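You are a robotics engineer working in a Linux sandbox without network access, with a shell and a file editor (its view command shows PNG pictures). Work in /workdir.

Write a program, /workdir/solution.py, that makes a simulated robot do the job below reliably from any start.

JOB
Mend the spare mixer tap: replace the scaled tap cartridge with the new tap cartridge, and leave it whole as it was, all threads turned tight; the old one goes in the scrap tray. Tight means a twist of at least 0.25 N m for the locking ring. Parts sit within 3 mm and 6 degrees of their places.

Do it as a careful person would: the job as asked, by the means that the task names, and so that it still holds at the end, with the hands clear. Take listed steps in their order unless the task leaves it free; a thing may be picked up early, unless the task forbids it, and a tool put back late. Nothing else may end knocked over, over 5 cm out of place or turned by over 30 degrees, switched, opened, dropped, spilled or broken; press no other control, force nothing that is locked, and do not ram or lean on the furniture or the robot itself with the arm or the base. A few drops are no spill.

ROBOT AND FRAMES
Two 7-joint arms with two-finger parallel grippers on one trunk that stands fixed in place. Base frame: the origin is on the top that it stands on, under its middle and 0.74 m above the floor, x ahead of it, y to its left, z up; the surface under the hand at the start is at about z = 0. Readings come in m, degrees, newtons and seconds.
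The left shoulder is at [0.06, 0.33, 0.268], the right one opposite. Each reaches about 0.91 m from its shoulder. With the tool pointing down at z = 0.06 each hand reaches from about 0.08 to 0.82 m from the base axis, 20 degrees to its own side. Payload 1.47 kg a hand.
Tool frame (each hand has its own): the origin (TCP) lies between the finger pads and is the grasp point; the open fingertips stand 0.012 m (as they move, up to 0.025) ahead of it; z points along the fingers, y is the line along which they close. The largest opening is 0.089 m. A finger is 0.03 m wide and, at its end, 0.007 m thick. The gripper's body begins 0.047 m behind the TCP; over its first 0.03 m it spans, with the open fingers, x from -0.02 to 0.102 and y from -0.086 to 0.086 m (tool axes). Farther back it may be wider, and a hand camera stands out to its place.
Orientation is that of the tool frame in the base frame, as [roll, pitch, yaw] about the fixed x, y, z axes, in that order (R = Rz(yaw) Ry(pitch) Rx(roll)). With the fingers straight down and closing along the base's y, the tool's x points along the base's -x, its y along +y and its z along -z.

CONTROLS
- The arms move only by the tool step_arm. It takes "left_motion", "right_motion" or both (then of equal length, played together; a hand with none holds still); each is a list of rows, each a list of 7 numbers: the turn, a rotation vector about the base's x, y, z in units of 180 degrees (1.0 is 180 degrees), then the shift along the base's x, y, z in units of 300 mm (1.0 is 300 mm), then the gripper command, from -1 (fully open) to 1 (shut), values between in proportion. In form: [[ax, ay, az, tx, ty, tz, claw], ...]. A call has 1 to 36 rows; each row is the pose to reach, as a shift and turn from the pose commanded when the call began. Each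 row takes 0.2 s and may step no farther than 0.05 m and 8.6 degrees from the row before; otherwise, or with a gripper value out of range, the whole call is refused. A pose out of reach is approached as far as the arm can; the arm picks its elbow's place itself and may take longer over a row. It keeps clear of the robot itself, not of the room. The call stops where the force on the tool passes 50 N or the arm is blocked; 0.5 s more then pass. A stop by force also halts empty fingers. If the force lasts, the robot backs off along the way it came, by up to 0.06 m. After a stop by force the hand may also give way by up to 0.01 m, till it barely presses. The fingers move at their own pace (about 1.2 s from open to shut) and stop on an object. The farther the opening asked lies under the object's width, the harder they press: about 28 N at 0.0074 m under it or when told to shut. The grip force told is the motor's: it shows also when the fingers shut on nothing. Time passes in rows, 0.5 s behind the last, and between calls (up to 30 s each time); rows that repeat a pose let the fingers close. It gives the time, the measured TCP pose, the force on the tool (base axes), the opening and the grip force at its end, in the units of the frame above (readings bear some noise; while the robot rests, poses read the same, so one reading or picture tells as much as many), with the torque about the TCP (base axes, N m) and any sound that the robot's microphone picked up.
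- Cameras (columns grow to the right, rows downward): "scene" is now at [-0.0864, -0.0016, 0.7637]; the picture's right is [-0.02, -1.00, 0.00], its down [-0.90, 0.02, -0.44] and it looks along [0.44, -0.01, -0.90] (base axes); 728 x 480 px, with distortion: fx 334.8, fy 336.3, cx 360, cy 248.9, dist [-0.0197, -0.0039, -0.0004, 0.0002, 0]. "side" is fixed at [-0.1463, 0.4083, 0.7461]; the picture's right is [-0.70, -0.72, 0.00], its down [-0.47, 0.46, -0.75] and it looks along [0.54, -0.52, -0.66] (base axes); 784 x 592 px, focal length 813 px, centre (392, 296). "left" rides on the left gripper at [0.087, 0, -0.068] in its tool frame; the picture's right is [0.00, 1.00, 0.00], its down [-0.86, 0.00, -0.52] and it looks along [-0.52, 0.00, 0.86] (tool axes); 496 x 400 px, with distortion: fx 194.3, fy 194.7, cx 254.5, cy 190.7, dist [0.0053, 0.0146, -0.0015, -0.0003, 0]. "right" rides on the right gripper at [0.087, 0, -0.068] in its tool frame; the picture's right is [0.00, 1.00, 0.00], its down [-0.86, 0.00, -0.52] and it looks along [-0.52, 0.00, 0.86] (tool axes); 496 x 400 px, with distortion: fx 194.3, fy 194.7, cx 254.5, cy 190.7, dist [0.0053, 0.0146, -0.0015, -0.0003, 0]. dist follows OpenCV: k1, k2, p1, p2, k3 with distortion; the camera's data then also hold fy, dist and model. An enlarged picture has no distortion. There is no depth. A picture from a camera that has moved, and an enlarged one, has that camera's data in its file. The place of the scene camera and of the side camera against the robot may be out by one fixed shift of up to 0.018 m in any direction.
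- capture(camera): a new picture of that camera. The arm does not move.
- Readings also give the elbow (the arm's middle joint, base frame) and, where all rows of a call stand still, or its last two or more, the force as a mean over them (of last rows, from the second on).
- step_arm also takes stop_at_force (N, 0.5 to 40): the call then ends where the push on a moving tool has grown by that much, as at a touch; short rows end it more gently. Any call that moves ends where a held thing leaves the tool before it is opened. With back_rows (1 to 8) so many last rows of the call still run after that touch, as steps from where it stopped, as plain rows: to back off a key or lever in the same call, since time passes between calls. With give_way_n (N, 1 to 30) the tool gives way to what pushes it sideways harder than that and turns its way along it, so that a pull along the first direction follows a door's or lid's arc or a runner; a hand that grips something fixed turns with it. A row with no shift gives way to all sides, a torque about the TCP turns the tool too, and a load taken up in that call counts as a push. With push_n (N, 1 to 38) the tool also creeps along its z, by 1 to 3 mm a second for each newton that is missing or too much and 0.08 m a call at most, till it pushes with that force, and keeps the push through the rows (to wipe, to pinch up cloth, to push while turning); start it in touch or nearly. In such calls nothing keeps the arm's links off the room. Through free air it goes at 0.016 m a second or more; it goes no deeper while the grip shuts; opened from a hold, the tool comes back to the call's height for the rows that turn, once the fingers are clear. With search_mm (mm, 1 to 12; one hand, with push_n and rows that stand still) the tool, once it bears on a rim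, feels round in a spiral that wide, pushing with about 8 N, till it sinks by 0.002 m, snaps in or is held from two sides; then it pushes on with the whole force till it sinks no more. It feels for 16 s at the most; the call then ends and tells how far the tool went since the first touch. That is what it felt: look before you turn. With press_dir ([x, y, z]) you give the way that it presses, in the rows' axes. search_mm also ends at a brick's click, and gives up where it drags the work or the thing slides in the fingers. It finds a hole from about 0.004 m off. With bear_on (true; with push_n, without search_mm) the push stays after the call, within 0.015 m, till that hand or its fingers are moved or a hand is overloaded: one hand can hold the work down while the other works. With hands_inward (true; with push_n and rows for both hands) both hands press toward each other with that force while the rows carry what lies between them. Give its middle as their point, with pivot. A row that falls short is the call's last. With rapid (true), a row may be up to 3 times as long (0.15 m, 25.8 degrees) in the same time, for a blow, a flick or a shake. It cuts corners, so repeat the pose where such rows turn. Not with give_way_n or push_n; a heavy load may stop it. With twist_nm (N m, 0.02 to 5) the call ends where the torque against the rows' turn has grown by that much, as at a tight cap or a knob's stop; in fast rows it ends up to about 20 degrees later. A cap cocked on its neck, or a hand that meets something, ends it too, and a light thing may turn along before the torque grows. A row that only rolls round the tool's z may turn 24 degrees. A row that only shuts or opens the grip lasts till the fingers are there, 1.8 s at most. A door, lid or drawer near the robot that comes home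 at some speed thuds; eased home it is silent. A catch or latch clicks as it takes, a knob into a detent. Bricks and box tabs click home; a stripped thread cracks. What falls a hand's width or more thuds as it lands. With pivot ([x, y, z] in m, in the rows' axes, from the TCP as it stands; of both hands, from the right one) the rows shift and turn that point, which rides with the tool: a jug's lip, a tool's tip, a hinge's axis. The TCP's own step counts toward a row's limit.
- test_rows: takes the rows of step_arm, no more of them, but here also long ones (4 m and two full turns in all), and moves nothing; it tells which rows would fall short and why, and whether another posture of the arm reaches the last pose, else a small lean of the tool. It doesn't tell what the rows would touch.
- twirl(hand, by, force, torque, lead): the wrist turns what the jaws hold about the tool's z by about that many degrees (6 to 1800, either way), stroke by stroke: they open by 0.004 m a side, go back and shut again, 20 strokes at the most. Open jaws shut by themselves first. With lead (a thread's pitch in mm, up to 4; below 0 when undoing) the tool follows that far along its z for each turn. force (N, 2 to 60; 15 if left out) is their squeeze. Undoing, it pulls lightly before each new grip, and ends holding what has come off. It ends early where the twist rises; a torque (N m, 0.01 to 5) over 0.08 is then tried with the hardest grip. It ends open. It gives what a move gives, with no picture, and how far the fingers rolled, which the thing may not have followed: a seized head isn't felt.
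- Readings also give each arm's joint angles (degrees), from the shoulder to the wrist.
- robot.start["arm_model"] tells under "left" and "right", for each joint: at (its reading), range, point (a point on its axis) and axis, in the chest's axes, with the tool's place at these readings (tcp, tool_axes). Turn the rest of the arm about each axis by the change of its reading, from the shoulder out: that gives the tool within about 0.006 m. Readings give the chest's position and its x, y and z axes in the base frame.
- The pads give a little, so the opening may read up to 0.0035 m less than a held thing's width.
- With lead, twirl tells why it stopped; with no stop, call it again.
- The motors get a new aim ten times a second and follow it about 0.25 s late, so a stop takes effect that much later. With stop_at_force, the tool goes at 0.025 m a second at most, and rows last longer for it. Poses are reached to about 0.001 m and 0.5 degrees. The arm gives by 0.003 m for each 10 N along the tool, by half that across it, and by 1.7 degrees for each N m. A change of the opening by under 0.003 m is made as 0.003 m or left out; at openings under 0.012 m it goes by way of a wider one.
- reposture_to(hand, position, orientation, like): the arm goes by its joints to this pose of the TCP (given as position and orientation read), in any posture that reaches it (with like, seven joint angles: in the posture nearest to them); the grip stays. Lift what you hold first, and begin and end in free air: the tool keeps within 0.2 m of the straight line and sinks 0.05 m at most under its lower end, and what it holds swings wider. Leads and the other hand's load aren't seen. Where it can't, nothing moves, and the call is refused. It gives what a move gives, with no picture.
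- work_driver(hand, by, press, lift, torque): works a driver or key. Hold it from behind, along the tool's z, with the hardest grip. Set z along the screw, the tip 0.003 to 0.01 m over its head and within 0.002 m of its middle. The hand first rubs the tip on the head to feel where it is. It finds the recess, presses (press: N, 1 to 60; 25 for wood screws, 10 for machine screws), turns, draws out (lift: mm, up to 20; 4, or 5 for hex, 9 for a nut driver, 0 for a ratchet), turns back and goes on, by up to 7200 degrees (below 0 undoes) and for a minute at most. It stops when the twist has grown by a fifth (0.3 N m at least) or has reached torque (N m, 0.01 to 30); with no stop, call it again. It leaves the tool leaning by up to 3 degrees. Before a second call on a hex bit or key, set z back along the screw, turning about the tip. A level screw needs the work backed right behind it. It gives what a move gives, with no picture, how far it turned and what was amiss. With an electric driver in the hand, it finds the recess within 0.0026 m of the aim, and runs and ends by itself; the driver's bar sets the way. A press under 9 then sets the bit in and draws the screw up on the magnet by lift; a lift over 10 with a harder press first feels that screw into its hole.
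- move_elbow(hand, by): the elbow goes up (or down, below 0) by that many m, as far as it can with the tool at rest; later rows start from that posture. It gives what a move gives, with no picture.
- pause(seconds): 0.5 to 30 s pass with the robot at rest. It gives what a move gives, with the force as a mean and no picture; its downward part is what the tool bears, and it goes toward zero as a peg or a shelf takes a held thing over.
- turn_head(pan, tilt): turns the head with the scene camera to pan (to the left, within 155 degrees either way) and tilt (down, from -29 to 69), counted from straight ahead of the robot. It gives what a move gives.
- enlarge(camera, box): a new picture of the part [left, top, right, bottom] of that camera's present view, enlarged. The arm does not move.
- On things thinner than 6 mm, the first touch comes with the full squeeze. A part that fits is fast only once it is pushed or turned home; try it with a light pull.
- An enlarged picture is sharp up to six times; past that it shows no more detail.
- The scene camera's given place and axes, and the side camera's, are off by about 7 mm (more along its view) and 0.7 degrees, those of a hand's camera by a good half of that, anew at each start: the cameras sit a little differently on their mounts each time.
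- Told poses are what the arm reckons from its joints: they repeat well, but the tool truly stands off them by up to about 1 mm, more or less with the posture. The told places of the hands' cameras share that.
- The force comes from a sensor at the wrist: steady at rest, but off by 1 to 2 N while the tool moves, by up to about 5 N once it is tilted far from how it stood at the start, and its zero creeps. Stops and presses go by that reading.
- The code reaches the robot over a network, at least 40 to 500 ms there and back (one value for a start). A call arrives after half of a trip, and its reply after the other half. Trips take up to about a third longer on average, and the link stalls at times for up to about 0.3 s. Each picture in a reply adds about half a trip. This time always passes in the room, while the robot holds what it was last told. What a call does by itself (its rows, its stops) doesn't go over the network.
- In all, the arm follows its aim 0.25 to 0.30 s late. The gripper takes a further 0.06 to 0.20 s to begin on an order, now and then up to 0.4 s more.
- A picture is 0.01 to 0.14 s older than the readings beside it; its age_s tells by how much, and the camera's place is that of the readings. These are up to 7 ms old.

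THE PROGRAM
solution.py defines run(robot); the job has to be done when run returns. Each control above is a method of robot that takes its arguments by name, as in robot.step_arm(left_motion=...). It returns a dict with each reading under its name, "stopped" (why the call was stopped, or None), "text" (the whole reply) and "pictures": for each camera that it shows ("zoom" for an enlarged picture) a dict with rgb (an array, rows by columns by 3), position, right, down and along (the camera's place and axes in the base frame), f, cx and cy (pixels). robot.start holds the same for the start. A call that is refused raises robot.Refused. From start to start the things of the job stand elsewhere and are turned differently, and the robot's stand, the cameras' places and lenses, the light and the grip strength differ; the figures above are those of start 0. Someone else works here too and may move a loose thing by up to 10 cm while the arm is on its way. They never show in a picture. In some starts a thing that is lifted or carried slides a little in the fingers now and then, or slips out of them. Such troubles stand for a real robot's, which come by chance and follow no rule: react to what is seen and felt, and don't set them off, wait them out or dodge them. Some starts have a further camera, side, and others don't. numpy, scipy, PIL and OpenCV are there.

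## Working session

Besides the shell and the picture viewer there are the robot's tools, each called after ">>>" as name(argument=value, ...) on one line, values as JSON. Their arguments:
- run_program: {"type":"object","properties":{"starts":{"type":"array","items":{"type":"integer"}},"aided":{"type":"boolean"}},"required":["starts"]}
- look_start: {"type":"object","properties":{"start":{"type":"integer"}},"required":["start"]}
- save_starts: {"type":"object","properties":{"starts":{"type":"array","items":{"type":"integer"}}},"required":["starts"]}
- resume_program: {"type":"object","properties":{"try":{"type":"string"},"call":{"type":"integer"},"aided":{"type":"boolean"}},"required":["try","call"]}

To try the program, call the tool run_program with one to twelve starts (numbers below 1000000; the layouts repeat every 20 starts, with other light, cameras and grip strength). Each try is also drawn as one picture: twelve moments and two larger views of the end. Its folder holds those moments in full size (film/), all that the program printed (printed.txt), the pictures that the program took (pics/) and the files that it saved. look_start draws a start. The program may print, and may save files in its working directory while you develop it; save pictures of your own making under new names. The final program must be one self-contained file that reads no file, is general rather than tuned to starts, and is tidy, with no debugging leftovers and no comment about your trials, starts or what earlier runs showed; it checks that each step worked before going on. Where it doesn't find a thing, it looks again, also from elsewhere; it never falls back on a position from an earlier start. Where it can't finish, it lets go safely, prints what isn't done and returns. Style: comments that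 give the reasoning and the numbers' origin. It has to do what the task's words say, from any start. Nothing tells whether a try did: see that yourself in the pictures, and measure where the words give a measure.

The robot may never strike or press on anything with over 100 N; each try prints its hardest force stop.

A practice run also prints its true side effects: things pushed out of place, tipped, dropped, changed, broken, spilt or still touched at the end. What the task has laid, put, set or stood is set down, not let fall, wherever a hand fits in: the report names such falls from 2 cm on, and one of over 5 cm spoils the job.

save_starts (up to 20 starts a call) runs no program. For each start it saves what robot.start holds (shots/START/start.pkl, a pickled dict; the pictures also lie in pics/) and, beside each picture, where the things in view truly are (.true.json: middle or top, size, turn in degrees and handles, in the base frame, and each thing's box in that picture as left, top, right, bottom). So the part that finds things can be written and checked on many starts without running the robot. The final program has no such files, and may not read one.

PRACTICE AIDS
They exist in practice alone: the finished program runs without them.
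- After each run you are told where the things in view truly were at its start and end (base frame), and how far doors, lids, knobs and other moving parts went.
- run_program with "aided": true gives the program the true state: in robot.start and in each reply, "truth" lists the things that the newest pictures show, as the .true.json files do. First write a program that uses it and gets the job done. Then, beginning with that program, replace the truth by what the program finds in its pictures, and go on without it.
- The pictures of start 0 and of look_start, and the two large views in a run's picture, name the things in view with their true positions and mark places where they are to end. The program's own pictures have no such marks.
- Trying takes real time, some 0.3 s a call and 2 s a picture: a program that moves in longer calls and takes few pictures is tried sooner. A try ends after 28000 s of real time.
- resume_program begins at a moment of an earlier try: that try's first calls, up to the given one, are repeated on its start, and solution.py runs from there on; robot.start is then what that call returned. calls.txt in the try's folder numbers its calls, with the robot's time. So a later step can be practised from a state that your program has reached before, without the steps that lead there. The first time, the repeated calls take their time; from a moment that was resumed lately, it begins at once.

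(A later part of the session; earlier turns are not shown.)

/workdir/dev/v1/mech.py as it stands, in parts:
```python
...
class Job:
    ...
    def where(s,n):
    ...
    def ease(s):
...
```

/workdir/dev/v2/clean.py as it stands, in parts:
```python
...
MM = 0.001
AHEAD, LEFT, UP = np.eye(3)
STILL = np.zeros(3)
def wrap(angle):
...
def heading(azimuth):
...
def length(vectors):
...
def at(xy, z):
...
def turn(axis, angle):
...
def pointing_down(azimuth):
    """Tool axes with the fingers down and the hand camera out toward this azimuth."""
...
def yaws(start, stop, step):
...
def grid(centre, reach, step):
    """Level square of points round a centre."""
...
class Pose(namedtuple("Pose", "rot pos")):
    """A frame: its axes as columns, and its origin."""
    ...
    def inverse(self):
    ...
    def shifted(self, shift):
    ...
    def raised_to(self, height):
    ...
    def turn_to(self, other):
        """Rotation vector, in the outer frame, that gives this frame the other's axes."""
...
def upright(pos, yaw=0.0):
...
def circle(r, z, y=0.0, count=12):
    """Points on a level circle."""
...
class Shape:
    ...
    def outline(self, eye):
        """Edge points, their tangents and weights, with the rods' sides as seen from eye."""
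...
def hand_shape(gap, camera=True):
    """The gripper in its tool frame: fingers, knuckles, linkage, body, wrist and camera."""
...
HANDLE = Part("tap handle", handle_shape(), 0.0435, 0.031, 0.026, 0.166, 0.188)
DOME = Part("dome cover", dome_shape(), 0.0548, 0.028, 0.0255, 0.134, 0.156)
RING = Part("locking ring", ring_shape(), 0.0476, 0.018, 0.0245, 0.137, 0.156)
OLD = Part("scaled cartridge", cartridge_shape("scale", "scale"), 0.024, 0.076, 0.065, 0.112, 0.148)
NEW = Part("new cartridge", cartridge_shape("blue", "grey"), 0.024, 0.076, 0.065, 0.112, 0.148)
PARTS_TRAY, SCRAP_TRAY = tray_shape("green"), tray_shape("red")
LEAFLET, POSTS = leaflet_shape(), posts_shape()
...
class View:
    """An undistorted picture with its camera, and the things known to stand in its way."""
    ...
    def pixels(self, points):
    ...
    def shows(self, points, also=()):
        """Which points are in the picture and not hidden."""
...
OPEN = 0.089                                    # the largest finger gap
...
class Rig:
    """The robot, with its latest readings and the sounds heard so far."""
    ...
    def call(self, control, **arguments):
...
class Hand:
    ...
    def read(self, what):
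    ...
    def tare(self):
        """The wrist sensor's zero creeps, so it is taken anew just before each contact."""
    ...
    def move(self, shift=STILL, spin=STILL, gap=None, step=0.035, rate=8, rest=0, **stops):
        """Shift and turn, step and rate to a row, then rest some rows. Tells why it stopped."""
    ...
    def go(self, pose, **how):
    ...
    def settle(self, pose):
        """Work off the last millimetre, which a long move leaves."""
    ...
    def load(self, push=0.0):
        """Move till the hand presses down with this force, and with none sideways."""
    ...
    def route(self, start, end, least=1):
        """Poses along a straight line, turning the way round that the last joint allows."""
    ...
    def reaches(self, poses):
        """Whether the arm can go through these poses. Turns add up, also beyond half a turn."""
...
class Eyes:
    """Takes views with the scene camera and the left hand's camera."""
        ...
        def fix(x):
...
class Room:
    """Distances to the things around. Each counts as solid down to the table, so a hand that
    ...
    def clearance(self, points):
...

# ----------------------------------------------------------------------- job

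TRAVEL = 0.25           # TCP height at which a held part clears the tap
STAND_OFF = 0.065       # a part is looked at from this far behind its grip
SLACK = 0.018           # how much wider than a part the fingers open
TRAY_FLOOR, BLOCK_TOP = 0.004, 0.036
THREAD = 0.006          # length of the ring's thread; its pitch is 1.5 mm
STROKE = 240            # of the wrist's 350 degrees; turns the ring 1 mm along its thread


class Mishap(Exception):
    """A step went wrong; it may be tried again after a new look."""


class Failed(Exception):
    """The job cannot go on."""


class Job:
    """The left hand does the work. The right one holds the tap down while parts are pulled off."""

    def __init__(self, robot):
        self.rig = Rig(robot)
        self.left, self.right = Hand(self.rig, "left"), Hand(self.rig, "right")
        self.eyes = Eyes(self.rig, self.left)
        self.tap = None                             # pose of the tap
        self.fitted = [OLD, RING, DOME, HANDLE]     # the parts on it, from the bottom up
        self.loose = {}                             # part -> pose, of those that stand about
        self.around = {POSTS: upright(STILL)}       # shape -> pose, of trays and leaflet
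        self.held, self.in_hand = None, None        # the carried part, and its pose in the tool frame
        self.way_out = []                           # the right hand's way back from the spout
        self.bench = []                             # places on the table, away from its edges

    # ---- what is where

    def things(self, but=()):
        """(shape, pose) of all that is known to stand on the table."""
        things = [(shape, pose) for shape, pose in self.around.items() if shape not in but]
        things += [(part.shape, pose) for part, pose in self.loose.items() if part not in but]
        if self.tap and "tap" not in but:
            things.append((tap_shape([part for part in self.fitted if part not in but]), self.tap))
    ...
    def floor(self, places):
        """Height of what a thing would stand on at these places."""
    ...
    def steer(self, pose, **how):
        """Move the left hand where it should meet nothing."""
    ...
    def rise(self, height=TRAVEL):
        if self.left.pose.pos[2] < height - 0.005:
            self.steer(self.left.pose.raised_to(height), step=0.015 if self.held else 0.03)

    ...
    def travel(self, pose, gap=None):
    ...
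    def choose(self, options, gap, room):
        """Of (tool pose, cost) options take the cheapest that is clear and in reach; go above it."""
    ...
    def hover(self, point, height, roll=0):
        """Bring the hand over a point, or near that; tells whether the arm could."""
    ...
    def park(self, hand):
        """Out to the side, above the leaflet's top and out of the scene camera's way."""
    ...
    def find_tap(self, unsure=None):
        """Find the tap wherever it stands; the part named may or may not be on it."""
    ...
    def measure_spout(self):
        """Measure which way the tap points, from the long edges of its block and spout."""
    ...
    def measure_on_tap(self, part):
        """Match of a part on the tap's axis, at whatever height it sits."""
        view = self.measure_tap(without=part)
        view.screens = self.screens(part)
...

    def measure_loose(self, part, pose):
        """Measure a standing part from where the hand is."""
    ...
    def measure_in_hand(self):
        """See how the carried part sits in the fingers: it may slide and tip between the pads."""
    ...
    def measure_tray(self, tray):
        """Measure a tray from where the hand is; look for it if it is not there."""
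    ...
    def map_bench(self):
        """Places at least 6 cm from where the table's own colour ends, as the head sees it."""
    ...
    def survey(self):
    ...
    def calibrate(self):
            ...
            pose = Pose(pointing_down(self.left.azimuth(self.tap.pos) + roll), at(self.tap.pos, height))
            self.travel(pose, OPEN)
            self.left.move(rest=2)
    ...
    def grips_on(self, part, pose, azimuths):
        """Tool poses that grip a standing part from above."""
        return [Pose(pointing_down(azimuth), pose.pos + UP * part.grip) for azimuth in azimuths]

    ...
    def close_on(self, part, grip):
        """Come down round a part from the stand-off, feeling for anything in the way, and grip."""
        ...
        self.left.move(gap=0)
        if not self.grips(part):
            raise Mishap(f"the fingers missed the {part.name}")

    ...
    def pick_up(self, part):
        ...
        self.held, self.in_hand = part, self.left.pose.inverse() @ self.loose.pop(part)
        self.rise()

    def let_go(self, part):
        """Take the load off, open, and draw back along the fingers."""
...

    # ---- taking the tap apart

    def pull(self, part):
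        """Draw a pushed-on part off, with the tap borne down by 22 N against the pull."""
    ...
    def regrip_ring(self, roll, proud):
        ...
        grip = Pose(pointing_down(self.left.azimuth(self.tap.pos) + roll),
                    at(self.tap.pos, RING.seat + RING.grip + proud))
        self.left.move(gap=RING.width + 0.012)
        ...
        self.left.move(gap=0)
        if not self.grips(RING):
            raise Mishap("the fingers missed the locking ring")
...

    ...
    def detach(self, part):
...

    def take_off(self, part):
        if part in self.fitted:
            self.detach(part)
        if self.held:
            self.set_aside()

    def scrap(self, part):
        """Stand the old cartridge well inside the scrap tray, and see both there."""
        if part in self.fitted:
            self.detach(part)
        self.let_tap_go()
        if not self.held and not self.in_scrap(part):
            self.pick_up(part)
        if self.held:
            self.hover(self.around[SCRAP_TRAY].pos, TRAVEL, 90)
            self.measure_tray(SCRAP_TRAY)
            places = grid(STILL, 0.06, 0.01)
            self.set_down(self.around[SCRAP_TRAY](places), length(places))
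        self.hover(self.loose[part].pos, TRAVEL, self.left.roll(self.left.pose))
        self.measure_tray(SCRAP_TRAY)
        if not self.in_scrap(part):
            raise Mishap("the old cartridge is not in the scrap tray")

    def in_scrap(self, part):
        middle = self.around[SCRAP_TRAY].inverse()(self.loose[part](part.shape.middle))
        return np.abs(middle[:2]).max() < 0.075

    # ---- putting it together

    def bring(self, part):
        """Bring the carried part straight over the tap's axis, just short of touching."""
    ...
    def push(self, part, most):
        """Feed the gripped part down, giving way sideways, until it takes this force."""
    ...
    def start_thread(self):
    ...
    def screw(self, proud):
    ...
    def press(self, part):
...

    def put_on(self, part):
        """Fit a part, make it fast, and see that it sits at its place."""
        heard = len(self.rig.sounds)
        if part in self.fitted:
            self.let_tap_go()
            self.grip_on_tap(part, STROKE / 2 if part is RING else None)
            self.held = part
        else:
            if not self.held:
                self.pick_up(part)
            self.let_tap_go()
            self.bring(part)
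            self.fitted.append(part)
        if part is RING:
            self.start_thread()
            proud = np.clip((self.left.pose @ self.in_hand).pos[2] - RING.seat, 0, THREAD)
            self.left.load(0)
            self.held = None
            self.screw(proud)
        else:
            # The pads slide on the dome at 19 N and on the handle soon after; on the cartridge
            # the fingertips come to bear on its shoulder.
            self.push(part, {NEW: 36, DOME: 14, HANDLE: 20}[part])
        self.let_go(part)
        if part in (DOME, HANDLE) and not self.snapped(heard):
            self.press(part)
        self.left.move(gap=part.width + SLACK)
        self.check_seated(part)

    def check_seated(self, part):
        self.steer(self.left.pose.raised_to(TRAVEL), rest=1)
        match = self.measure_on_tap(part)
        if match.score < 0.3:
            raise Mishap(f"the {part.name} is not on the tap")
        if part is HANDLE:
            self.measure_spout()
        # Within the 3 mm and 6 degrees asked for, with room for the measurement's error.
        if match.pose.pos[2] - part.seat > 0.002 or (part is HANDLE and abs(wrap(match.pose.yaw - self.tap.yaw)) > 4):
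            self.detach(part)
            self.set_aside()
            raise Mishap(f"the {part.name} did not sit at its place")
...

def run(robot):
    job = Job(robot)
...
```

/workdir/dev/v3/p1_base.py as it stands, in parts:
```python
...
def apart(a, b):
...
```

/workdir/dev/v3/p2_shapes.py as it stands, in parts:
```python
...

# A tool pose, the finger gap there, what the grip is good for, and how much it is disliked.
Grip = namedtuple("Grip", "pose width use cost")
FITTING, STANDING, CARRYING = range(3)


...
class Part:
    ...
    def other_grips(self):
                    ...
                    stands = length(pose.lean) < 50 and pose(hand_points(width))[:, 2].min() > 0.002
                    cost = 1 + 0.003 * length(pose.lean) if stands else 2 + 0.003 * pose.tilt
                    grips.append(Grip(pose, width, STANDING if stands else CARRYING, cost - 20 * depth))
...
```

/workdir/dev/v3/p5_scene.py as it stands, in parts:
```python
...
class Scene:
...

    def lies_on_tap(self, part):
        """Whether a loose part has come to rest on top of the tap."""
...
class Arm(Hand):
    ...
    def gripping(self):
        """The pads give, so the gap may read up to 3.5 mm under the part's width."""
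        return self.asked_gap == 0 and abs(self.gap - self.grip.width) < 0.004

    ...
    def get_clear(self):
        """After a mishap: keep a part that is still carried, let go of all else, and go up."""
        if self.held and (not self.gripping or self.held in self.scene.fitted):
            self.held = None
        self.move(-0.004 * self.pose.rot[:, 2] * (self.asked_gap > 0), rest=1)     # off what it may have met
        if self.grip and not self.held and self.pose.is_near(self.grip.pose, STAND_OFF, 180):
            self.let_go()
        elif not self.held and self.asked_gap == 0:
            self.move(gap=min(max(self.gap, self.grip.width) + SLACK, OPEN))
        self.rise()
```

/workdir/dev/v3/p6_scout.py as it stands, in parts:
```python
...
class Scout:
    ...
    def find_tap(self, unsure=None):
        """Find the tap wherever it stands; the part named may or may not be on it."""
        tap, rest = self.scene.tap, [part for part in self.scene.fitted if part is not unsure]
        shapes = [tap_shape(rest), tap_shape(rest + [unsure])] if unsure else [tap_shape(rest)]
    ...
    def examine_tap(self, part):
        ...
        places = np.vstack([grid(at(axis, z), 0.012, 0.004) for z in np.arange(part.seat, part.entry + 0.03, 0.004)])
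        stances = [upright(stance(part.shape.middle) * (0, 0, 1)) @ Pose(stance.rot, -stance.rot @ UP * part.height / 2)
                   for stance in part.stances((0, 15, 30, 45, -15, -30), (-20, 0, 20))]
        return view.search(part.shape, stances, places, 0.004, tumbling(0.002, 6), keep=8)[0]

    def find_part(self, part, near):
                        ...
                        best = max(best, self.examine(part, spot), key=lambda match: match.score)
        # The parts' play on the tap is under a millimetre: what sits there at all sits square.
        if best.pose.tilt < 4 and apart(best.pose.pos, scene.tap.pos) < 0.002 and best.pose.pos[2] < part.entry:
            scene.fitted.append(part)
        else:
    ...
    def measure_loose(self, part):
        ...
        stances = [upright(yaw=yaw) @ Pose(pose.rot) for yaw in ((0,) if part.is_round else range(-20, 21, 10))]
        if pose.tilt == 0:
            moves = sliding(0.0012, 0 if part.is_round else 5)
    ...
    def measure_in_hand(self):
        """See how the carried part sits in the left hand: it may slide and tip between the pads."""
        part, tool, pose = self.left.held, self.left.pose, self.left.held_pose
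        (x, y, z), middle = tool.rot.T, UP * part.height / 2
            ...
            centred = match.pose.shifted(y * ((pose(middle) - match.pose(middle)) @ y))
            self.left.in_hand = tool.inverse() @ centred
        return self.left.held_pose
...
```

```bash
cd /workdir/dev/v3; mv p5_job.py /tmp/old_p5.py
cat > ed.py <<'EOF'
import glob
def sub(f,a,b,n=1):
    f='/workdir/dev/v3/harness.py' if f=='h' else glob.glob(f'/workdir/dev/v3/p{f}_*.py')[0]
    s=open(f).read(); assert s.count(a)>=1,(f,a); assert n!=1 or s.count(a)==1,(f,a,s.count(a)); open(f,'w').write(s.replace(a,b))
EOF
cat > build.sh <<'EOF'
#!/bin/bash
# build.sh [dev [extra.py]]
cd /workdir/dev/v3; cat p[1-7]_*.py > clean.py
if [ "$1" = dev ]; then cat clean.py harness.py $2 > /workdir/solution.py; else cp clean.py /workdir/solution.py; fi
python3 -m pyflakes clean.py 2>/dev/null; python3 -c "import ast;ast.parse(open('/workdir/solution.py').read())"; wc -l clean.py; awk 'length>120{print "long",FNR}' clean.py
EOF
python3 - <<'EOF'
from ed import sub
sub('2','''# A tool pose, the finger gap there, what the grip is good for, and how much it is disliked.
Grip = namedtuple("Grip", "pose width use cost")
FITTING, STANDING, CARRYING = range(3)
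''','''FITTING, STANDING, CARRYING = range(3)      # what a grip is good for


class Grip(namedtuple("Grip", "pose width use cost")):
    """A tool pose, the finger gap there, what the grip is good for, and how much it is disliked."""

    def moved(self, by, cost=0.0):
        return self._replace(pose=by @ self.pose, cost=self.cost + cost)
''')
sub('2',"cost = 1 + 0.003 * length(pose.lean) if stands else 2 + 0.003 * pose.tilt","cost = 1.5 + 0.003 * length(pose.lean) if stands else 2.5 + 0.003 * pose.tilt")
sub('5','''        if self.held and (not self.gripping or self.held in self.scene.fitted):
            self.held = None
        self.move(-0.004 * self.pose.rot[:, 2] * (self.asked_gap > 0), rest=1)     # off what it may have met
        if self.grip and not self.held and self.pose.is_near(self.grip.pose, STAND_OFF, 180):
            self.let_go()
        elif not self.held and self.asked_gap == 0:
            self.move(gap=min(max(self.gap, self.grip.width) + SLACK, OPEN))
        self.rise()
''','''        if not self.gripping or self.held in self.scene.fitted:
            self.held = None
        if self.grip and not self.held:
            if self.asked_gap == 0:
                self.let_go()
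            elif self.pose.is_near(self.grip.pose, STAND_OFF, 10):
                self.go(self.pose.back(STAND_OFF), step=0.02)
        self.rise()
''')
sub('5',"return self.asked_gap == 0 and abs(self.gap - self.grip.width) < 0.004","return bool(self.grip) and self.asked_gap == 0 and abs(self.gap - self.grip.width) < 0.004")
sub('5','''    def lies_on_tap(self, part):''','''    def headroom(self, grip):
        """How far the hand stays above the floor in a grip."""
        points = grip.pose(hand_points(grip.width))
        return (points[:, 2] - self.floor(points)).min()

    def lies_on_tap(self, part):''')
sub('6','''        stances = [upright(stance(part.shape.middle) * (0, 0, 1)) @ Pose(stance.rot, -stance.rot @ UP * part.height / 2)
                   for stance in part.stances((0, 15, 30, 45, -15, -30), (-20, 0, 20))]
''','''        middle = UP * part.height / 2
        stances = [Pose(stance.rot, middle - stance.rot @ middle)
                   for stance in part.stances((0, 15, 30, 45, -15, -30), (-20, 0, 20))]
''')
sub('6','''        # The parts' play on the tap is under a millimetre: what sits there at all sits square.
        if best.pose.tilt < 4 and apart(best.pose.pos, scene.tap.pos) < 0.002 and best.pose.pos[2] < part.entry:
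''','''        # The parts have little play on the tap: one that is well down on it cannot be askew.
        height = best.pose.pos[2]
        square = height < part.seat + 0.007 or (height < part.entry and best.pose.tilt < 4)
        if square and apart(best.pose.pos, scene.tap.pos) < 0.003:
''')
sub('6',"if pose.tilt == 0:","if pose.tilt < 0.1:")
old=open('/tmp/old_p5.py').read()
def cut(a,b): return old[old.index(a):old.index(b)]
def conv(s):
    for a,b in (('self.tap','self.scene.tap'),('self.fitted','self.scene.fitted'),('self.steer(','self.left.steer('),('self.travel(','self.left.travel('),
                ('self.measure_','self.scout.measure_'),('self.in_hand','self.left.in_hand'),('self.held','self.left.held'),('self.grips(part)','self.left.gripping'),('self.grips(RING)','self.left.gripping'),('self.rise()','self.left.rise()')):
        s=s.replace(a,b)
    return s
new='''

# ----------------------------------------------------------------------- job

THREAD = 0.006          # length of the ring's thread; its pitch is 1.5 mm
STROKE = 240            # of the wrist's 350 degrees; turns the ring 1 mm along its thread
MEETING = np.array([0.35, 0, 0.37])     # where level hands can meet, with their cameras above all things


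class Job:
    def __init__(self, robot):
        self.rig, self.scene = Rig(robot), Scene()
        self.left, self.right = Arm(self.rig, "left", self.scene), Arm(self.rig, "right", self.scene)
        self.scout = Scout(self.rig, self.scene, self.left, self.clear_view)
        self.way_out = []       # the right hand's way back from the spout
        self.bench = None       # places to stand things on, and their distances from the table's edge

    def clear_view(self):
        self.let_tap_go()
        self.left.park()
        self.right.park()

    def look_round(self):
        self.scout.survey()
        self.bench = self.scout.map_bench()

    # ---- holding the tap

    def hold_tap(self):
        """Grip the spout from its end, leaning out of the left hand's way.

        The tap stands loose and weighs less than the pull that its parts need. The spout climbs
        at 12 degrees; 66 mm from the tap's axis its middle is 87 mm high and 22.8 mm thick.
        """
        if self.way_out:
            return
        left, right, axis, spout = self.left, self.right, self.scene.tap.pos, self.scene.tap.yaw
        outward, sideways = heading(spout), heading(spout + 90)
        # The left hand watches from behind the tap, in case that is moved meanwhile.
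        watches = [Pose(pointing_down(spout + off), at(axis - 0.19 * outward, 0.3)) for off in (180, 130)]
        left.travel(watches[0] if abs(left.roll(watches[0])) < 150 else watches[1])
        start = Pose(pointing_down(min(spout + 10, -70)), np.array([0.36, -0.2, 0.36]))
        for way in right.route(right.pose, start):
            right.steer(way, gap=0.045)
        room = Room(self.scene.things("tap", right))
        leans = [(46, 26), (46, 35), (45, 45), (42, 60), (39, 60)]
        inward = [(46, -35), (46, -25)]     # toward the robot: better for a spout that points ahead
        for tilt, side in inward + leans if spout > -65 else leans + inward:
            rot = turn(turn(sideways, -12) @ outward, -side) @ turn(sideways, tilt) @ pointing_down(spout)
            grip = Pose(rot, at(axis, 0.087) + 0.066 * outward).back(0.008)
            before = grip.back(0.05)
            away = UP + 0.35 * outward + sideways * np.sign(side) * max(0, abs(side) - 28) / 55
            way = [before.shifted(0.16 * away), before.shifted(0.08 * away), before, grip]
            if (min(room.clearance(pose(hand_points(0.027))) for pose in way) > 0.0035
                    and right.reaches(way + [grip.shifted(-0.008 * UP)])):
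                break
        else:
            raise Failed("the right hand cannot reach the spout")
        self.way_out = [way[0]]
        try:
            right.steer(way[0])
            self.scout.measure_spout()
            self.way_out = [before, way[0]]
            right.steer(before, step=0.025)
            right.steer(grip, step=0.005, stop_at_force=6)
            right.settle(grip)
            right.tare()
            right.move(gap=0)
            if abs(right.gap - 0.0228) > 0.004:
                raise Mishap("the right hand missed the spout")
        except Mishap:
            self.let_tap_go()
            raise

    def let_tap_go(self):
        if self.way_out:
            if self.right.asked_gap == 0:
                self.right.load(0)
                self.right.move(gap=0.045)
            for pose in self.way_out:
                self.right.go(pose, step=0.02)
            self.way_out = []
            self.right.park()

    # ---- picking up and setting down

    def grip_on_tap(self, part, roll=None):
        """Grip the top part on the tap. Gives how far it sits above its seat."""
        left, seat = self.left, self.scene.tap.shifted(UP * part.seat)
        grips = part.square_grips if roll is None else [part.square_grip(left.azimuth(seat.pos) + roll - seat.yaw)]
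        grips = [grip.moved(seat, 0.0005 * length(left.pose.turn_to(seat @ grip.pose))) for grip in grips]
        grip = left.choose(grips, Room(self.scene.things("tap", left, self.right)))
        if not grip:
            raise Mishap(f"the hand cannot get at the {part.name} on the tap")
        left.steer(grip.pose.raised_to(TRAVEL), rest=1)
        seen = self.scout.measure_on_tap(part)
        proud = seen.pos[2] - part.seat
        proud *= proud > 1.5 * MM       # less is the measurement's error
        pose = Pose(seen.rot, at(seen.pos, part.seat + proud))
        grip = grip.moved(pose @ seat.inverse())
        left.steer(grip.pose.back(STAND_OFF))
        left.close_on(part, pose, grip)
        return proud

    def grips_on(self, part):
        """The grips on a loose part that come from above and keep the fingers off the floor."""
        pose, grips = self.scene.loose[part], []
        for grip in part.square_grips + part.other_grips:
            cost = 0.004 * length((pose @ grip.pose).lean)
            if part is HANDLE and grip.use == FITTING:      # the wrist must turn the lever over the spout later
                roll = abs(self.left.roll(self.scene.tap @ grip.pose))
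                cost += 0.0005 * roll + 2 * (roll > 150)
            grips.append(grip.moved(pose, cost))
        return [grip for grip in grips if length(grip.pose.lean) < 62 and self.scene.headroom(grip) > MM]

    def pick_up(self, part):
        """Grip a loose part and lift it: with the left hand if that can, and squarely if there is room."""
        scene, pose = self.scene, self.scene.loose[part]
        on_tap = scene.lies_on_tap(part)
        if on_tap:
            self.hold_tap()     # the part may be jammed there
        else:
            self.let_tap_go()
        grips = self.grips_on(part)
        for arm in scene.arms[:1] if on_tap else scene.arms:
            grip = arm.choose(grips, Room(scene.things(part, arm)), STAND_OFF)
            if grip:
                break
            arm.park()
        else:
            raise Mishap(f"the {part.name} lies where no hand can grip it")
        arm.steer(grip.pose.back(STAND_OFF), step=0.025, rest=1)
        seen = self.scout.measure_loose(part) if arm is self.left else pose
        if not seen.is_near(pose, 0.012, 20):
            self.pick_up(part)      # what was clear there need not be clear here
            return
        grip = grip.moved(seen @ pose.inverse())
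        arm.close_on(part, seen, grip.moved(upright(UP * max(0, MM - scene.headroom(grip)))))
        if on_tap:
            self.pull(part)
        arm.held = part
        del scene.loose[part]
        arm.rise()

    def set_down(self, arm, places, costs):
        """Stand the carried part at the best of these places, and see that it stands. If the grip
        allows no better, the part is laid as it lay."""
        scene, part, watched = self.scene, arm.held, arm is self.left
        if watched:
            self.scout.measure_in_hand()
        stance = part.shape.resting((arm.grip.pose @ arm.in_hand).rot) if arm.grip.use == CARRYING else upright()
        tools = [turned @ stance @ arm.in_hand.inverse() for turned in yaws(0, 360, 30)]
        grip = arm.choose([arm.grip._replace(pose=tool.shifted(place), cost=cost) for tool in tools
                           for place, cost in zip(scene.grounded(places), costs)], Room(scene.things(arm)))
        if not grip:
            raise Mishap(f"there is no room to set the {part.name} down")
        pose = grip.pose @ arm.in_hand
        # A part may have slid a centimetre on the way, so the last 2 cm are felt for.
        arm.steer(grip.pose.shifted(UP * 0.02), step=0.025, rest=2)
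        arm.tare()
        touched = arm.move(-UP * 0.032, step=0.002, stop_at_force=3)
        arm.check_hold()
        off = (self.scout.measure_in_hand() if watched else arm.held_pose).pos[2] - pose.pos[2]
        if not touched or abs(off) > (0.004 if watched else 0.01):
            self.bench = [column[apart(self.bench[0], pose.pos) > 0.06] for column in self.bench]
            raise Mishap(f"the {part.name} did not come down on a level top")
        scene.loose[part] = pose
        arm.let_go()
        if watched:
            self.scout.measure_loose(part)
        else:
            arm.park()

    def set_aside(self, arm):
        """Set the carried part down near the tap, where the left hand takes it again with ease.

        Places in the parts tray or far from the table's edge are better, as round parts can roll.
        """
        scene, (places, margins) = self.scene, self.bench
        out, from_tap = apart(places, self.left.shoulder), apart(places, scene.tap.pos)
        fit = (out > 0.3) & (out < 0.62) & (places[:, 0] > 0.12) & (from_tap > 0.14)
        if self.way_out:
            fit &= places[:, 1] > scene.tap.pos[1] + 0.05       # the other side is the right arm's
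        fit &= apart(places, scene.around[SCRAP_TRAY].pos) > 0.2
        for pose in scene.loose.values():
            fit &= apart(places, pose.pos) > 0.09
        costs = (from_tap + np.where(scene.floor(places) == TRAY_FLOOR, 0, 0.04 + np.maximum(0, 0.16 - margins)))[fit]
        best = np.argsort(costs)[:900]
        self.set_down(arm, places[fit][best], costs[best])

    def hand_over(self):
        """Pass the carried part to the right hand, which grips it from its top; tells whether it could.

        The hands lean toward each other, and their fingers pass on different sides of the part.
        """
        left, right, part = self.left, self.right, self.left.held

        def taken(pose, grip):
            ahead, across, up = (pose @ grip.pose).rot[:, 2]
            return grip.moved(pose, 3 * (abs(ahead) + max(0, -across) + 3 * max(0, up)))
        self.let_tap_go()
        self.scout.measure_in_hand()
        fingers = left.in_hand.inverse()(hand_points(left.grip.width))
        takes = [grip for grip in part.square_grips + part.other_grips if grip.use != CARRYING and not any(
            hand_shape(grip.width + more).touches(grip.pose.inverse()(fingers), 0.005) for more in (0, SLACK))]
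        takes, offers = sorted(takes, key=lambda grip: grip.cost)[:24], []
        for lean, azimuth in itertools.product((90, 75, 60, 45), range(0, 360, 15)):
            tool = Pose(turn(AHEAD, -lean) @ pointing_down(azimuth), MEETING)
            answers = [taken(tool @ left.in_hand, grip) for grip in takes]
            cost = min((grip.cost + right.strain(grip.pose) for grip in answers), default=np.inf)
            offers.append(left.grip._replace(pose=tool, cost=cost))
        if not left.choose(offers, Room(self.scene.things(left))):
            return False
        left.move(rest=2)
        pose = self.scout.measure_in_hand()
        grip = right.choose([taken(pose, grip) for grip in takes], Room(self.scene.things(left, right)), 0.1)
        if not grip:
            return False
        left.tare()
        right.close_on(part, pose, grip)
        right.held = part
        left.let_go()
        left.park()
        return True

    def fetch(self, part):
        """Get a part squarely into the left hand. One that has fallen over is stood up first."""
        left, right = self.left, self.right
        for _ in range(5):
            if right.held:
                self.set_aside(right)
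            if not left.held:
                self.pick_up(part)
            if left.held and left.grip.use == FITTING:
                return
            if left.held and (left.grip.use == STANDING or not self.hand_over()):
                self.set_aside(left)
        raise Failed(f"the {part.name} could not be stood up")

'''+conv(cut('    # ---- taking the tap apart','    def take_off('))+'''    def take_off(self, part):
        """A part that has slipped and fallen clear of the tap may lie there till it is needed."""
        if part in self.scene.fitted:
            self.detach(part)
        elif self.scene.lies_on_tap(part):
            self.pick_up(part)
        if self.left.held:
            self.set_aside(self.left)

    def scrap(self, part):
        """Stand the old cartridge well inside the scrap tray, and see both there."""
        scene, left = self.scene, self.left
        if part in scene.fitted:
            self.detach(part)
        elif part not in scene.loose or not scene.in_scrap(part):
            self.fetch(part)
        self.let_tap_go()
        if left.held:
            left.hover(scene.around[SCRAP_TRAY].pos, TRAVEL, 90)
            self.scout.measure_tray(SCRAP_TRAY)
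            places = grid(STILL, 0.06, 0.01)
            self.set_down(left, scene.around[SCRAP_TRAY](places), length(places))
        left.hover(scene.loose[part].pos, TRAVEL, left.roll(left.pose))
        self.scout.measure_tray(SCRAP_TRAY)
        if not scene.in_scrap(part):
            raise Mishap("the old cartridge is not in the scrap tray")

'''+conv(cut('    # ---- putting it together','    def put_on('))+'''    def put_on(self, part):
        """Fit a part, make it fast, and see that it sits at its place."""
        left = self.left
        if part in self.scene.fitted:
            self.let_tap_go()
            self.grip_on_tap(part, STROKE / 2 if part is RING else None)
            left.held = part
        else:
            self.fetch(part)
            self.let_tap_go()
            self.bring(part)
            self.scene.fitted.append(part)
        heard = len(self.rig.sounds)
        if part is RING:
            self.start_thread()
            proud = np.clip(left.held_pose.pos[2] - RING.seat, 0, THREAD)
            left.load(0)
            left.held = None
            self.screw(proud)
        else:
            # The pads slide on the dome at 19 N and on the handle soon after; on the cartridge
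            # the fingertips come to bear on its shoulder.
            self.push(part, {NEW: 36, DOME: 14, HANDLE: 20}[part])
        left.let_go()
        if part in (DOME, HANDLE) and not self.snapped(heard):
            self.press(part)
        self.check_seated(part)

    def check_seated(self, part):
        """A part that is off by more than the task allows, less the measurement's error, comes off again."""
        self.left.steer(self.left.pose.raised_to(TRAVEL), gap=part.width + SLACK, rest=1)
        pose = self.scout.measure_on_tap(part)
        if part is HANDLE:
            self.scout.measure_spout()
        if pose.pos[2] - part.seat > 0.002 or (part is HANDLE and abs(wrap(pose.yaw - self.scene.tap.yaw)) > 4):
            self.detach(part)
            self.set_aside(self.left)
            raise Mishap(f"the {part.name} did not sit at its place")

    # ---- when a step goes wrong

    def regroup(self, part):
        """Get the hands clear, and find out anew where the tap and the part are."""
        scene, left, right = self.scene, self.left, self.right
        self.rig.call("pause", seconds=2)       # what has fallen comes to rest
        last = scene.loose.get(part, (right if right.held else left).pose).pos
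        if not self.way_out:
            right.get_clear()
        left.get_clear()
        if not self.way_out:
            right.park()
        if part and not left.held and not right.held:
            self.scout.find_part(part, last)
        else:
            self.scout.find_tap()

    def insist(self, step, part=None):
        """Do a step; after a mishap look again and take it up from where things then are."""
        for attempt in range(8):
            try:
                if attempt:
                    self.regroup(part)
                return step(part) if part else step()
            except Mishap as mishap:
                reason = mishap
        raise Failed(reason)

    def wind_up(self):
        """Leave nothing in the hands, and both of them clear of the work."""
        def put_away(arm):
            arm.get_clear()
            if arm.held:
                self.set_aside(arm)
        actions = [functools.partial(put_away, self.left), self.let_tap_go, self.left.park,
                   functools.partial(put_away, self.right), self.right.park]
        for action in actions:
            try:
                action()
            except (Mishap, Failed, self.rig.robot.Refused) as error:
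                print(f"While clearing away: {error}.")

    def steps(self):
        """(what it achieves, action) in order."""
        steps = [("find the things", self.look_round),
                 ("measure the tap", functools.partial(self.insist, self.scout.calibrate))]
        for verb, step, parts in (("take off", self.take_off, (HANDLE, DOME, RING)), ("scrap", self.scrap, (OLD,)),
                                  ("fit", self.put_on, (NEW, RING, DOME, HANDLE))):
            steps += [(f"{verb} the {part.name}", functools.partial(self.insist, step, part)) for part in parts]
        return steps


'''+old[old.index('def run('):]
open('p7_job.py','w').write(new)
sub('7','RING.grip','RING.reach'); sub('7','part.grip ','part.reach ')
sub('7','''            if not self.left.gripping:
                raise Mishap(f"the {part.name} left the fingers")
''','''            self.left.check_hold()
''')
EOF
cat > harness.py <<'EOF'


# ======================= development harness (not part of the final program) =======================
import pickle as _pk, time as _tm, traceback as _tb
_LOG=open('log.txt','w'); _J=[]; _N=[0,0]; _TRUTH={}
def _log(*a): print(*a,file=_LOG,flush=True)
def _fmt(v):
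    if isinstance(v,(Part,Arm)): return v.name
    if isinstance(v,Match): return f'<{_fmt(v.pose)} s={v.score:.2f}>'
    if isinstance(v,Grip): return f'<{_fmt(v.pose)} w={v.width*1000:.0f} use={v.use} c={v.cost:.2f}>'
    if isinstance(v,Pose): return f'({v.pos[0]*1000:.1f},{v.pos[1]*1000:.1f},{v.pos[2]*1000:.1f}|{v.yaw:.1f},{v.tilt:.1f})'
    if isinstance(v,(float,np.floating)): return f'{v:.4g}'
    if isinstance(v,np.ndarray): return str(np.round(v,3).tolist()) if v.size<4 else f'[{len(v)}]'
    if isinstance(v,(list,tuple)): return '['+','.join(_fmt(x) for x in v)+']' if len(v)<4 else f'[{len(v)}]'
    if isinstance(v,(str,int,bool,type(None),np.bool_)): return str(v)
    return type(v).__name__
_D=[0]
def _state():
    s=_J[0].scene; nm={POSTS:'POSTS',LEAFLET:'LEAFLET',PARTS_TRAY:'PARTS_TRAY',SCRAP_TRAY:'SCRAP_TRAY'}; pn={HANDLE:'HANDLE',DOME:'DOME',RING:'RING',OLD:'OLD',NEW:'NEW',None:None}
    T=lambda p:None if p is None else (p.rot,p.pos)
    return dict(tap=T(s.tap),fitted=[pn[p] for p in s.fitted],loose={pn[p]:T(q) for p,q in s.loose.items()},around={nm[p]:T(q) for p,q in s.around.items()},
        arms=[dict(pose=T(a.pose),gap=a.gap,asked=a.asked_gap,held=pn[a.held],in_hand=T(a.in_hand),grip=a.grip and (T(a.grip.pose),*a.grip[1:]),q=a.read('joint angles')) for a in s.arms],
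        way_out=[T(p) for p in _J[0].way_out],fix=T(_J[0].scout.eyes.fix))
def _wrap(cls,name,after=None):
    f=getattr(cls,name)
    def g(self,*a,**k):
        _log('  '*_D[0]+f'{_N[0]} {self.name[0]+"." if isinstance(self,Arm) else ""}{name}({",".join(_fmt(x) for x in a)})'); _D[0]+=1
        if name in('regroup','pick_up','hand_over','set_down'): _pk.dump(dict(_state(),bench=_J[0].bench),open(f'state{_N[0]:04d}.pkl','wb'))
        try: r=f(self,*a,**k)
        except Exception as e:
            if not getattr(e,'_seen',0): e._seen=1; _log('  '*_D[0]+f'!! {_N[0]} {type(e).__name__}: {e} | at {_fmt(_J[0].left.pose)} gap {_J[0].left.gap}')
            raise
        finally: _D[0]-=1
        t=(_fmt(r) if r is not None else '')+(' '+after(self,*a) if after else '')
        if t: _log('  '*_D[0]+'  -> '+t)
        return r
    setattr(cls,name,g)
for _n in 'look_round hold_tap let_tap_go grip_on_tap pick_up set_down pull unscrew take_off scrap bring push start_thread screw tighten press put_on check_seated regroup wind_up hand_over fetch'.split(): _wrap(Job,_n)
for _n in 'choose let_go get_clear close_on'.split(): _wrap(Arm,_n)
for _n in 'calibrate measure_on_tap measure_loose measure_in_hand seek examine examine_tap'.split(): _wrap(Scout,_n)
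for _n in ('find_tap','measure_tap','measure_spout'): _wrap(Scout,_n,lambda s,*a:_fmt(s.scene.tap))
_wrap(Scout,'measure_tray',lambda s,*a:_fmt(s.scene.around[SCRAP_TRAY]))
_wrap(Scout,'find_part',lambda s,p,*a:f'FOUND {p.name} '+('fitted' if p in s.scene.fitted else _fmt(s.scene.loose[p])))
_wrap(Eyes,'calibrate',lambda s,*a:_fmt(s.fix.pos*1000))
_call=Rig.call
def _c(self,control,**k):
    r=_call(self,control,**k); _N[0]+=1
    ex=[l[:150] for l in r['text'].split('\n') if not l.startswith(('left_','right_','time_s','chest','head','left joints','right joints')) and 'of its own' not in l and 'stops so far' not in l and l!='taken' and 'every row' not in l]
    for t in r.get('truth') or []:
        if 'centre' in t: _TRUTH[t['name']]=t
    if control in('step_arm','pause') and _J:
        h=_J[0].right if 'right_motion' in k else _J[0].left
        _log('  '*_D[0]+f'. {_N[0]} {h.name[0]} {_fmt(h.pose)} F={np.round(h.force,1).tolist()} T={h.twist:.2f} g={h.gap} t={r["time_s"]} q={[round(x) for x in h.read("joint angles")]}')
    if ex: _log('  '*_D[0]+f'# {_N[0]} {control} {ex}')
    return r
Rig.call=_c
_view=Eyes.view
def _v(self,name,picture,rgb,screens):
    v=_view(self,name,picture,rgb,screens); v.k=_N[0]; v.im=np.ascontiguousarray(rgb[:,:,::-1])
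    cv2.imwrite(f'raw{v.k:04d}.png',v.im)
    _pk.dump(dict(name=name,f=v.f,centre=v.centre,camera=(v.camera.rot,v.camera.pos),tool=(self.hand.pose.rot,self.hand.pose.pos),gap=self.hand.gap,truth=dict(_TRUTH),state=_state()),open(f'raw{v.k:04d}.pkl','wb'))
    return v
Eyes.view=_v
def _draw(v,shape,m,tag):
    _log('  '*_D[0]+f'~ v{v.k:04d} {tag}')
    if m.pose is not None:
        P,_,_=shape.outline(m.pose.inverse()(v.camera.pos)); ok=v.shows(m.pose(P),[(shape,m.pose)]); v.im=v.im.copy()
        for q in v.pixels(m.pose(P[ok])): cv2.circle(v.im,(int(q[0]*16),int(q[1]*16)),12,(0,255,0),-1,cv2.LINE_AA,4)
    cv2.imwrite(f'v{v.k:04d}.jpg',v.im)
_search,_refine=View.search,View.refine; _IN=[0]
def _s(self,shape,*a,**k):
    _IN[0]+=1; t=_tm.process_time(); r=_search(self,shape,*a,**k); _IN[0]-=1
    sec=[m.score for m in r[1:] if length(m.pose.pos-r[0].pose.pos)>0.004]+[0]
    _draw(self,shape,r[0],f'search {_fmt(r[0])} 2nd {sec[0]:.2f} {_tm.process_time()-t:.1f}s'); return r
def _r(self,shape,*a,**k):
    r=_refine(self,shape,*a,**k)
    if not _IN[0]: _draw(self,shape,r,f'refine {_fmt(r)}')
    return r
View.search,View.refine=_s,_r
_init=Job.__init__
def _i(self,robot): _init(self,robot); _J.append(self)
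Job.__init__=_i
_run=run
def run(robot):
    try: _run(robot)
    except Exception: _log(_tb.format_exc()); print(_tb.format_exc()[-700:])
    _log('END calls',_N[0],'cpu',_tm.process_time())
EOF
cat > drops.py <<'EOF'

# ---- practice only: let each part fall once on purpose, to exercise the recovery
_RNG=[None]; _TODO=[]; _rise=Arm.rise
def _drop(self,height=TRAVEL):
    if self.held in _TODO and self.name=='left' and self.pose.pos[2]<height-0.03:
        part=self.held; _TODO.remove(part); r=_RNG[0]
        up=r.uniform(0.03,0.15); side=r.normal(0,0.004,2)
        self.go(Pose(turn(heading(r.uniform(0,360)),abs(r.normal(0,12))*(up>0.05))@self.pose.rot,self.pose.pos+UP*up+at(side,0)*(up>0.05)),step=0.015)
        _log(f'DROP {part.name} from {up:.3f}')
        self.move(gap=min(self.grip.width+0.03,OPEN)); self.move(gap=0)
        self.check_hold()
    _rise(self,height)
Arm.rise=_drop
def _run(robot):
    job=Job(robot); _RNG[0]=np.random.default_rng(int(abs(job.left.pose.pos[0]*1e5+job.right.pose.pos[1]*1e7+robot.start['pictures']['scene']['rgb'].sum())))
    job.look_round(); job.insist(job.scout.calibrate)
    def recover(part):
        if part in job.scene.fitted: job.detach(part)
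        job.fetch(part); job.set_aside(job.left)
    for part in (NEW,HANDLE,DOME,RING,OLD):
        _TODO.append(part)
        try: job.insist(job.scrap if part is OLD else recover,part); _log('RESULT ok',part.name); print('ok',part.name)
        except (Failed,robot.Refused) as e:
            _log('RESULT FAIL',part.name,e); print('FAIL',part.name,e); job.wind_up()
            if part in job.scene.fitted or job.scene.lies_on_tap(part) or job.left.held: break
    job.wind_up()
EOF
./build.sh dev drops.py; sed -n '/---- taking the tap apart/,/def take_off/p;/---- putting it together/,/def put_on/p' p7_job.py | grep -n -E 'self\.(grips|things|loose|park|let_go|around)' 
```

```text
1842 clean.py
```

```bash
cd /workdir/dev/v3; cat > mock.py <<'EOF'
import os; os.environ['OMP_NUM_THREADS']='1'
import pickle,glob,sys,time
exec(open('/workdir/dev/v3/clean.py').read())
os.makedirs('/tmp/mock',exist_ok=True); os.chdir('/tmp/mock')
exec(open('/workdir/dev/v3/harness.py').read())
class Fake:
    class Refused(Exception): pass
    def __init__(s):
        s.start=pickle.load(open(sorted(glob.glob('/workdir/shots/*/start.pkl'))[0],'rb')); s.r=dict(s.start,text='',stopped=None); s.job=None
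    def step_arm(s,**k):
        r=s.r=dict(s.r,stopped=None)
        for h in ('left','right'):
            if h+'_motion' in k:
                row=np.array(k[h+'_motion'][-1]); arm=getattr(s.job,h)
                R=turn(row[:3],180)@Rotation.from_euler('xyz',r[h+'_orientation'],degrees=True).as_matrix()
                sh=row[3:6]*0.3
                if k.get('stop_at_force')==3: sh=sh*20/32; r['stopped']='touch'
                r[h+'_orientation']=Rotation.from_matrix(R).as_euler('xyz',degrees=True).tolist(); r[h+'_position']=(r[h+'_position']+sh).tolist()
                g=(1-row[6])/2*OPEN; r[h+'_finger_gap']=round(g,4) if g>0 else (0.0228 if h=='right' and s.job.way_out else arm.grip.width)
                q=list(r[h+'_joint angles']); q[6]=arm.side*arm.roll(Pose(R,np.array(r[h+'_position']))); r[h+'_joint angles']=q
        return r
    def test_rows(s,**k): return dict(text='every row is in reach')
    def pause(s,**k): return s.r
def P(t): return None if t is None else Pose(*t)
def make(state=None):
    rb=Fake(); _J.clear(); job=rb.job=Job(rb); sc=job.scene
    job.scout.measure_in_hand=lambda: job.left.held_pose
    job.scout.measure_loose=lambda p: sc.loose[p]
    job.scout.measure_spout=job.scout.measure_tap=lambda: None
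    job.scout.measure_tray=lambda t: None
    job.scout.measure_on_tap=lambda p: sc.tap.shifted(UP*p.seat)
    if state:
        G=globals(); sc.tap=P(state['tap']); sc.fitted=[G[n] for n in state['fitted']]; sc.loose={G[n]:P(t) for n,t in state['loose'].items()}; sc.around={G[n]:P(t) for n,t in state['around'].items()}; job.bench=state['bench']
    return job
if __name__=='__main__':
    cases=[(HANDLE,Pose(turn(heading(-173+90),155.8)@turn(UP,0),np.array([.4167,.0739,.0615]))),(DOME,Pose(turn(AHEAD,180),np.array([.543,.349,.028]))),(NEW,Pose(turn(heading(65+90),90),np.array([.3475,.240,.0215]))),
       (RING,RING.shape.resting(turn(AHEAD,90)).shifted(np.array([.25,.17,0]))),(HANDLE,HANDLE.shape.resting(turn(AHEAD,90)).shifted(np.array([.22,.15,0]))),(RING,Pose(turn(AHEAD,14),np.array([.3295,.085,.150]))),(RING,upright(np.array([.22,.15,0])))]
    cases[0]=(HANDLE,Pose(turn(UP,-10)@turn(LEFT,24.2)@turn(AHEAD,180),np.array([.4167,.0739,.0615])))
    for part,pose in cases:
        job=make(); sc=job.scene; sc.tap=upright(np.array([.3295,.085,0]),-85); sc.fitted=[OLD]
        sc.around.update({PARTS_TRAY:upright(np.array([.357,.3,0]),8.5),SCRAP_TRAY:upright(np.array([.35,-.22,0]),79),LEAFLET:upright(np.array([.51,0,0]),-95)})
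        pl=grid(np.array([.3,.15,0]),.3,.01); job.bench=(pl,np.full(len(pl),0.2)); job.clear_view()
        sc.loose={part:pose}; t=time.time(); _log('=====',part.name)
        try: job.fetch(part); job.bring(part); job.wind_up()
        except (Mishap,Failed) as e: print('ERR',e)
        print(part.name,f'{time.time()-t:.1f}s')
EOF
python3 mock.py; grep -v '^ *\. ' /tmp/mock/log.txt | grep -E '=====|<\(|hand_over|!!|set_down' | grep -v close_on | cut -c1-120
```

```text
tap handle 5.5s
dome cover 6.0s
new cartridge 5.6s
ERR the locking ring could not be stood up
locking ring 10.0s
tap handle 3.6s
locking ring 3.8s
locking ring 3.8s
===== tap handle
      -> <(414.4,74.3,56.3|-26.4,155.8) w=44 use=2 c=2.28>
  11 hand_over()
      -> <(350.0,0.0,370.0|-0.0,90.0) w=44 use=2 c=1.18>
      -> <(408.0,-28.9,385.5|0.0,90.0) w=20 use=1 c=1.18>
  24 set_down(right,[900],[900])
      -> <(190.0,100.0,34.6|90.0,180.0) w=20 use=1 c=0.19>
      -> <(190.0,40.0,26.0|75.0,180.0) w=44 use=0 c=0.03>
  47 set_down(left,[900],[900])
      -> <(190.0,40.0,26.0|-135.0,180.0) w=44 use=0 c=0.19>
===== dome cover
      -> <(543.0,349.0,28.7|0.0,180.0) w=55 use=2 c=2.30>
  65 hand_over()
      -> <(350.0,0.0,370.0|-0.0,90.0) w=55 use=2 c=0.01>
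      -> <(350.0,-26.2,370.0|-0.0,90.0) w=55 use=0 c=0.00>
  79 set_down(right,[900],[900])
      -> <(180.0,50.0,25.5|45.0,180.0) w=55 use=0 c=0.19>
      -> <(180.0,50.0,25.5|-30.0,180.0) w=55 use=0 c=0.00>
  100 set_down(left,[900],[900])
      -> <(190.0,40.0,25.5|-30.0,180.0) w=55 use=0 c=0.19>
===== new cartridge
      -> <(361.6,273.2,35.5|-120.0,134.8) w=35 use=1 c=1.74>
  118 set_down(left,[900],[900])
      -> <(190.0,-14.1,36.1|-90.0,135.0) w=35 use=1 c=0.20>
      -> <(190.0,-0.0,65.0|-75.0,180.0) w=24 use=0 c=0.00>
  138 set_down(left,[900],[900])
      -> <(370.0,260.0,69.0|-15.0,180.0) w=24 use=0 c=0.18>
===== locking ring
      -> <(250.0,167.7,36.3|-90.0,165.0) w=48 use=2 c=2.67>
  157 hand_over()
  157 set_down(left,[900],[900])
      -> <(188.9,48.0,36.3|-120.0,165.0) w=48 use=2 c=0.18>
      -> <(189.6,49.4,30.5|-120.0,165.0) w=48 use=2 c=2.56>
  170 hand_over()
  170 set_down(left,[900],[900])
      -> <(360.4,269.4,34.5|-60.0,165.0) w=48 use=2 c=0.19>
      -> <(359.5,270.9,34.7|-60.0,180.0) w=48 use=2 c=2.45>
  183 hand_over()
  183 set_down(left,[900],[900])
      -> <(189.1,40.5,30.7|-30.0,180.0) w=48 use=2 c=0.19>
      -> <(189.1,40.5,30.7|-30.0,180.0) w=48 use=2 c=2.45>
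  196 hand_over()
  196 set_down(left,[900],[900])
      -> <(189.1,40.5,30.7|-30.0,180.0) w=48 use=2 c=0.19>
      -> <(189.1,40.5,30.7|-30.0,180.0) w=48 use=2 c=2.45>
  209 hand_over()
  209 set_down(left,[900],[900])
      -> <(189.1,40.5,30.7|-30.0,180.0) w=48 use=2 c=0.19>
  !! 215 Failed: the locking ring could not be stood up | at (189.1,40.5,95.7|-30.0,180.0) gap 0.0656
===== tap handle
      -> <(191.6,150.5,29.8|180.0,165.0) w=31 use=2 c=2.51>
  226 hand_over()
      -> <(350.0,0.0,370.0|180.0,135.0) w=31 use=2 c=1.42>
      -> <(408.0,-17.1,397.6|10.7,135.0) w=20 use=1 c=1.42>
  240 set_down(right,[900],[900])
      -> <(200.0,90.0,46.6|90.0,180.0) w=20 use=1 c=0.18>
      -> <(200.0,30.0,26.0|90.0,180.0) w=44 use=0 c=0.02>
  264 set_down(left,[900],[900])
      -> <(200.0,30.0,26.0|-150.0,180.0) w=44 use=0 c=0.18>
===== locking ring
      -> <(329.5,78.5,176.0|-59.2,166.0) w=48 use=1 c=1.48>
  301 set_down(left,[746],[746])
      -> <(370.0,270.0,30.7|-60.0,180.0) w=48 use=1 c=0.19>
      -> <(370.0,270.0,28.5|-60.0,180.0) w=48 use=0 c=0.00>
  329 set_down(left,[900],[900])
      -> <(190.0,40.0,24.5|-30.0,180.0) w=48 use=0 c=0.19>
===== locking ring
      -> <(220.0,150.0,24.5|180.0,180.0) w=48 use=0 c=0.00>
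  347 set_down(right,[900],[900])
      -> <(180.0,50.0,24.5|60.0,180.0) w=48 use=0 c=0.19>
      -> <(180.0,50.0,24.5|-30.0,180.0) w=48 use=0 c=0.00>
  368 set_down(left,[900],[900])
      -> <(190.0,40.0,24.5|-30.0,180.0) w=48 use=0 c=0.19>
```

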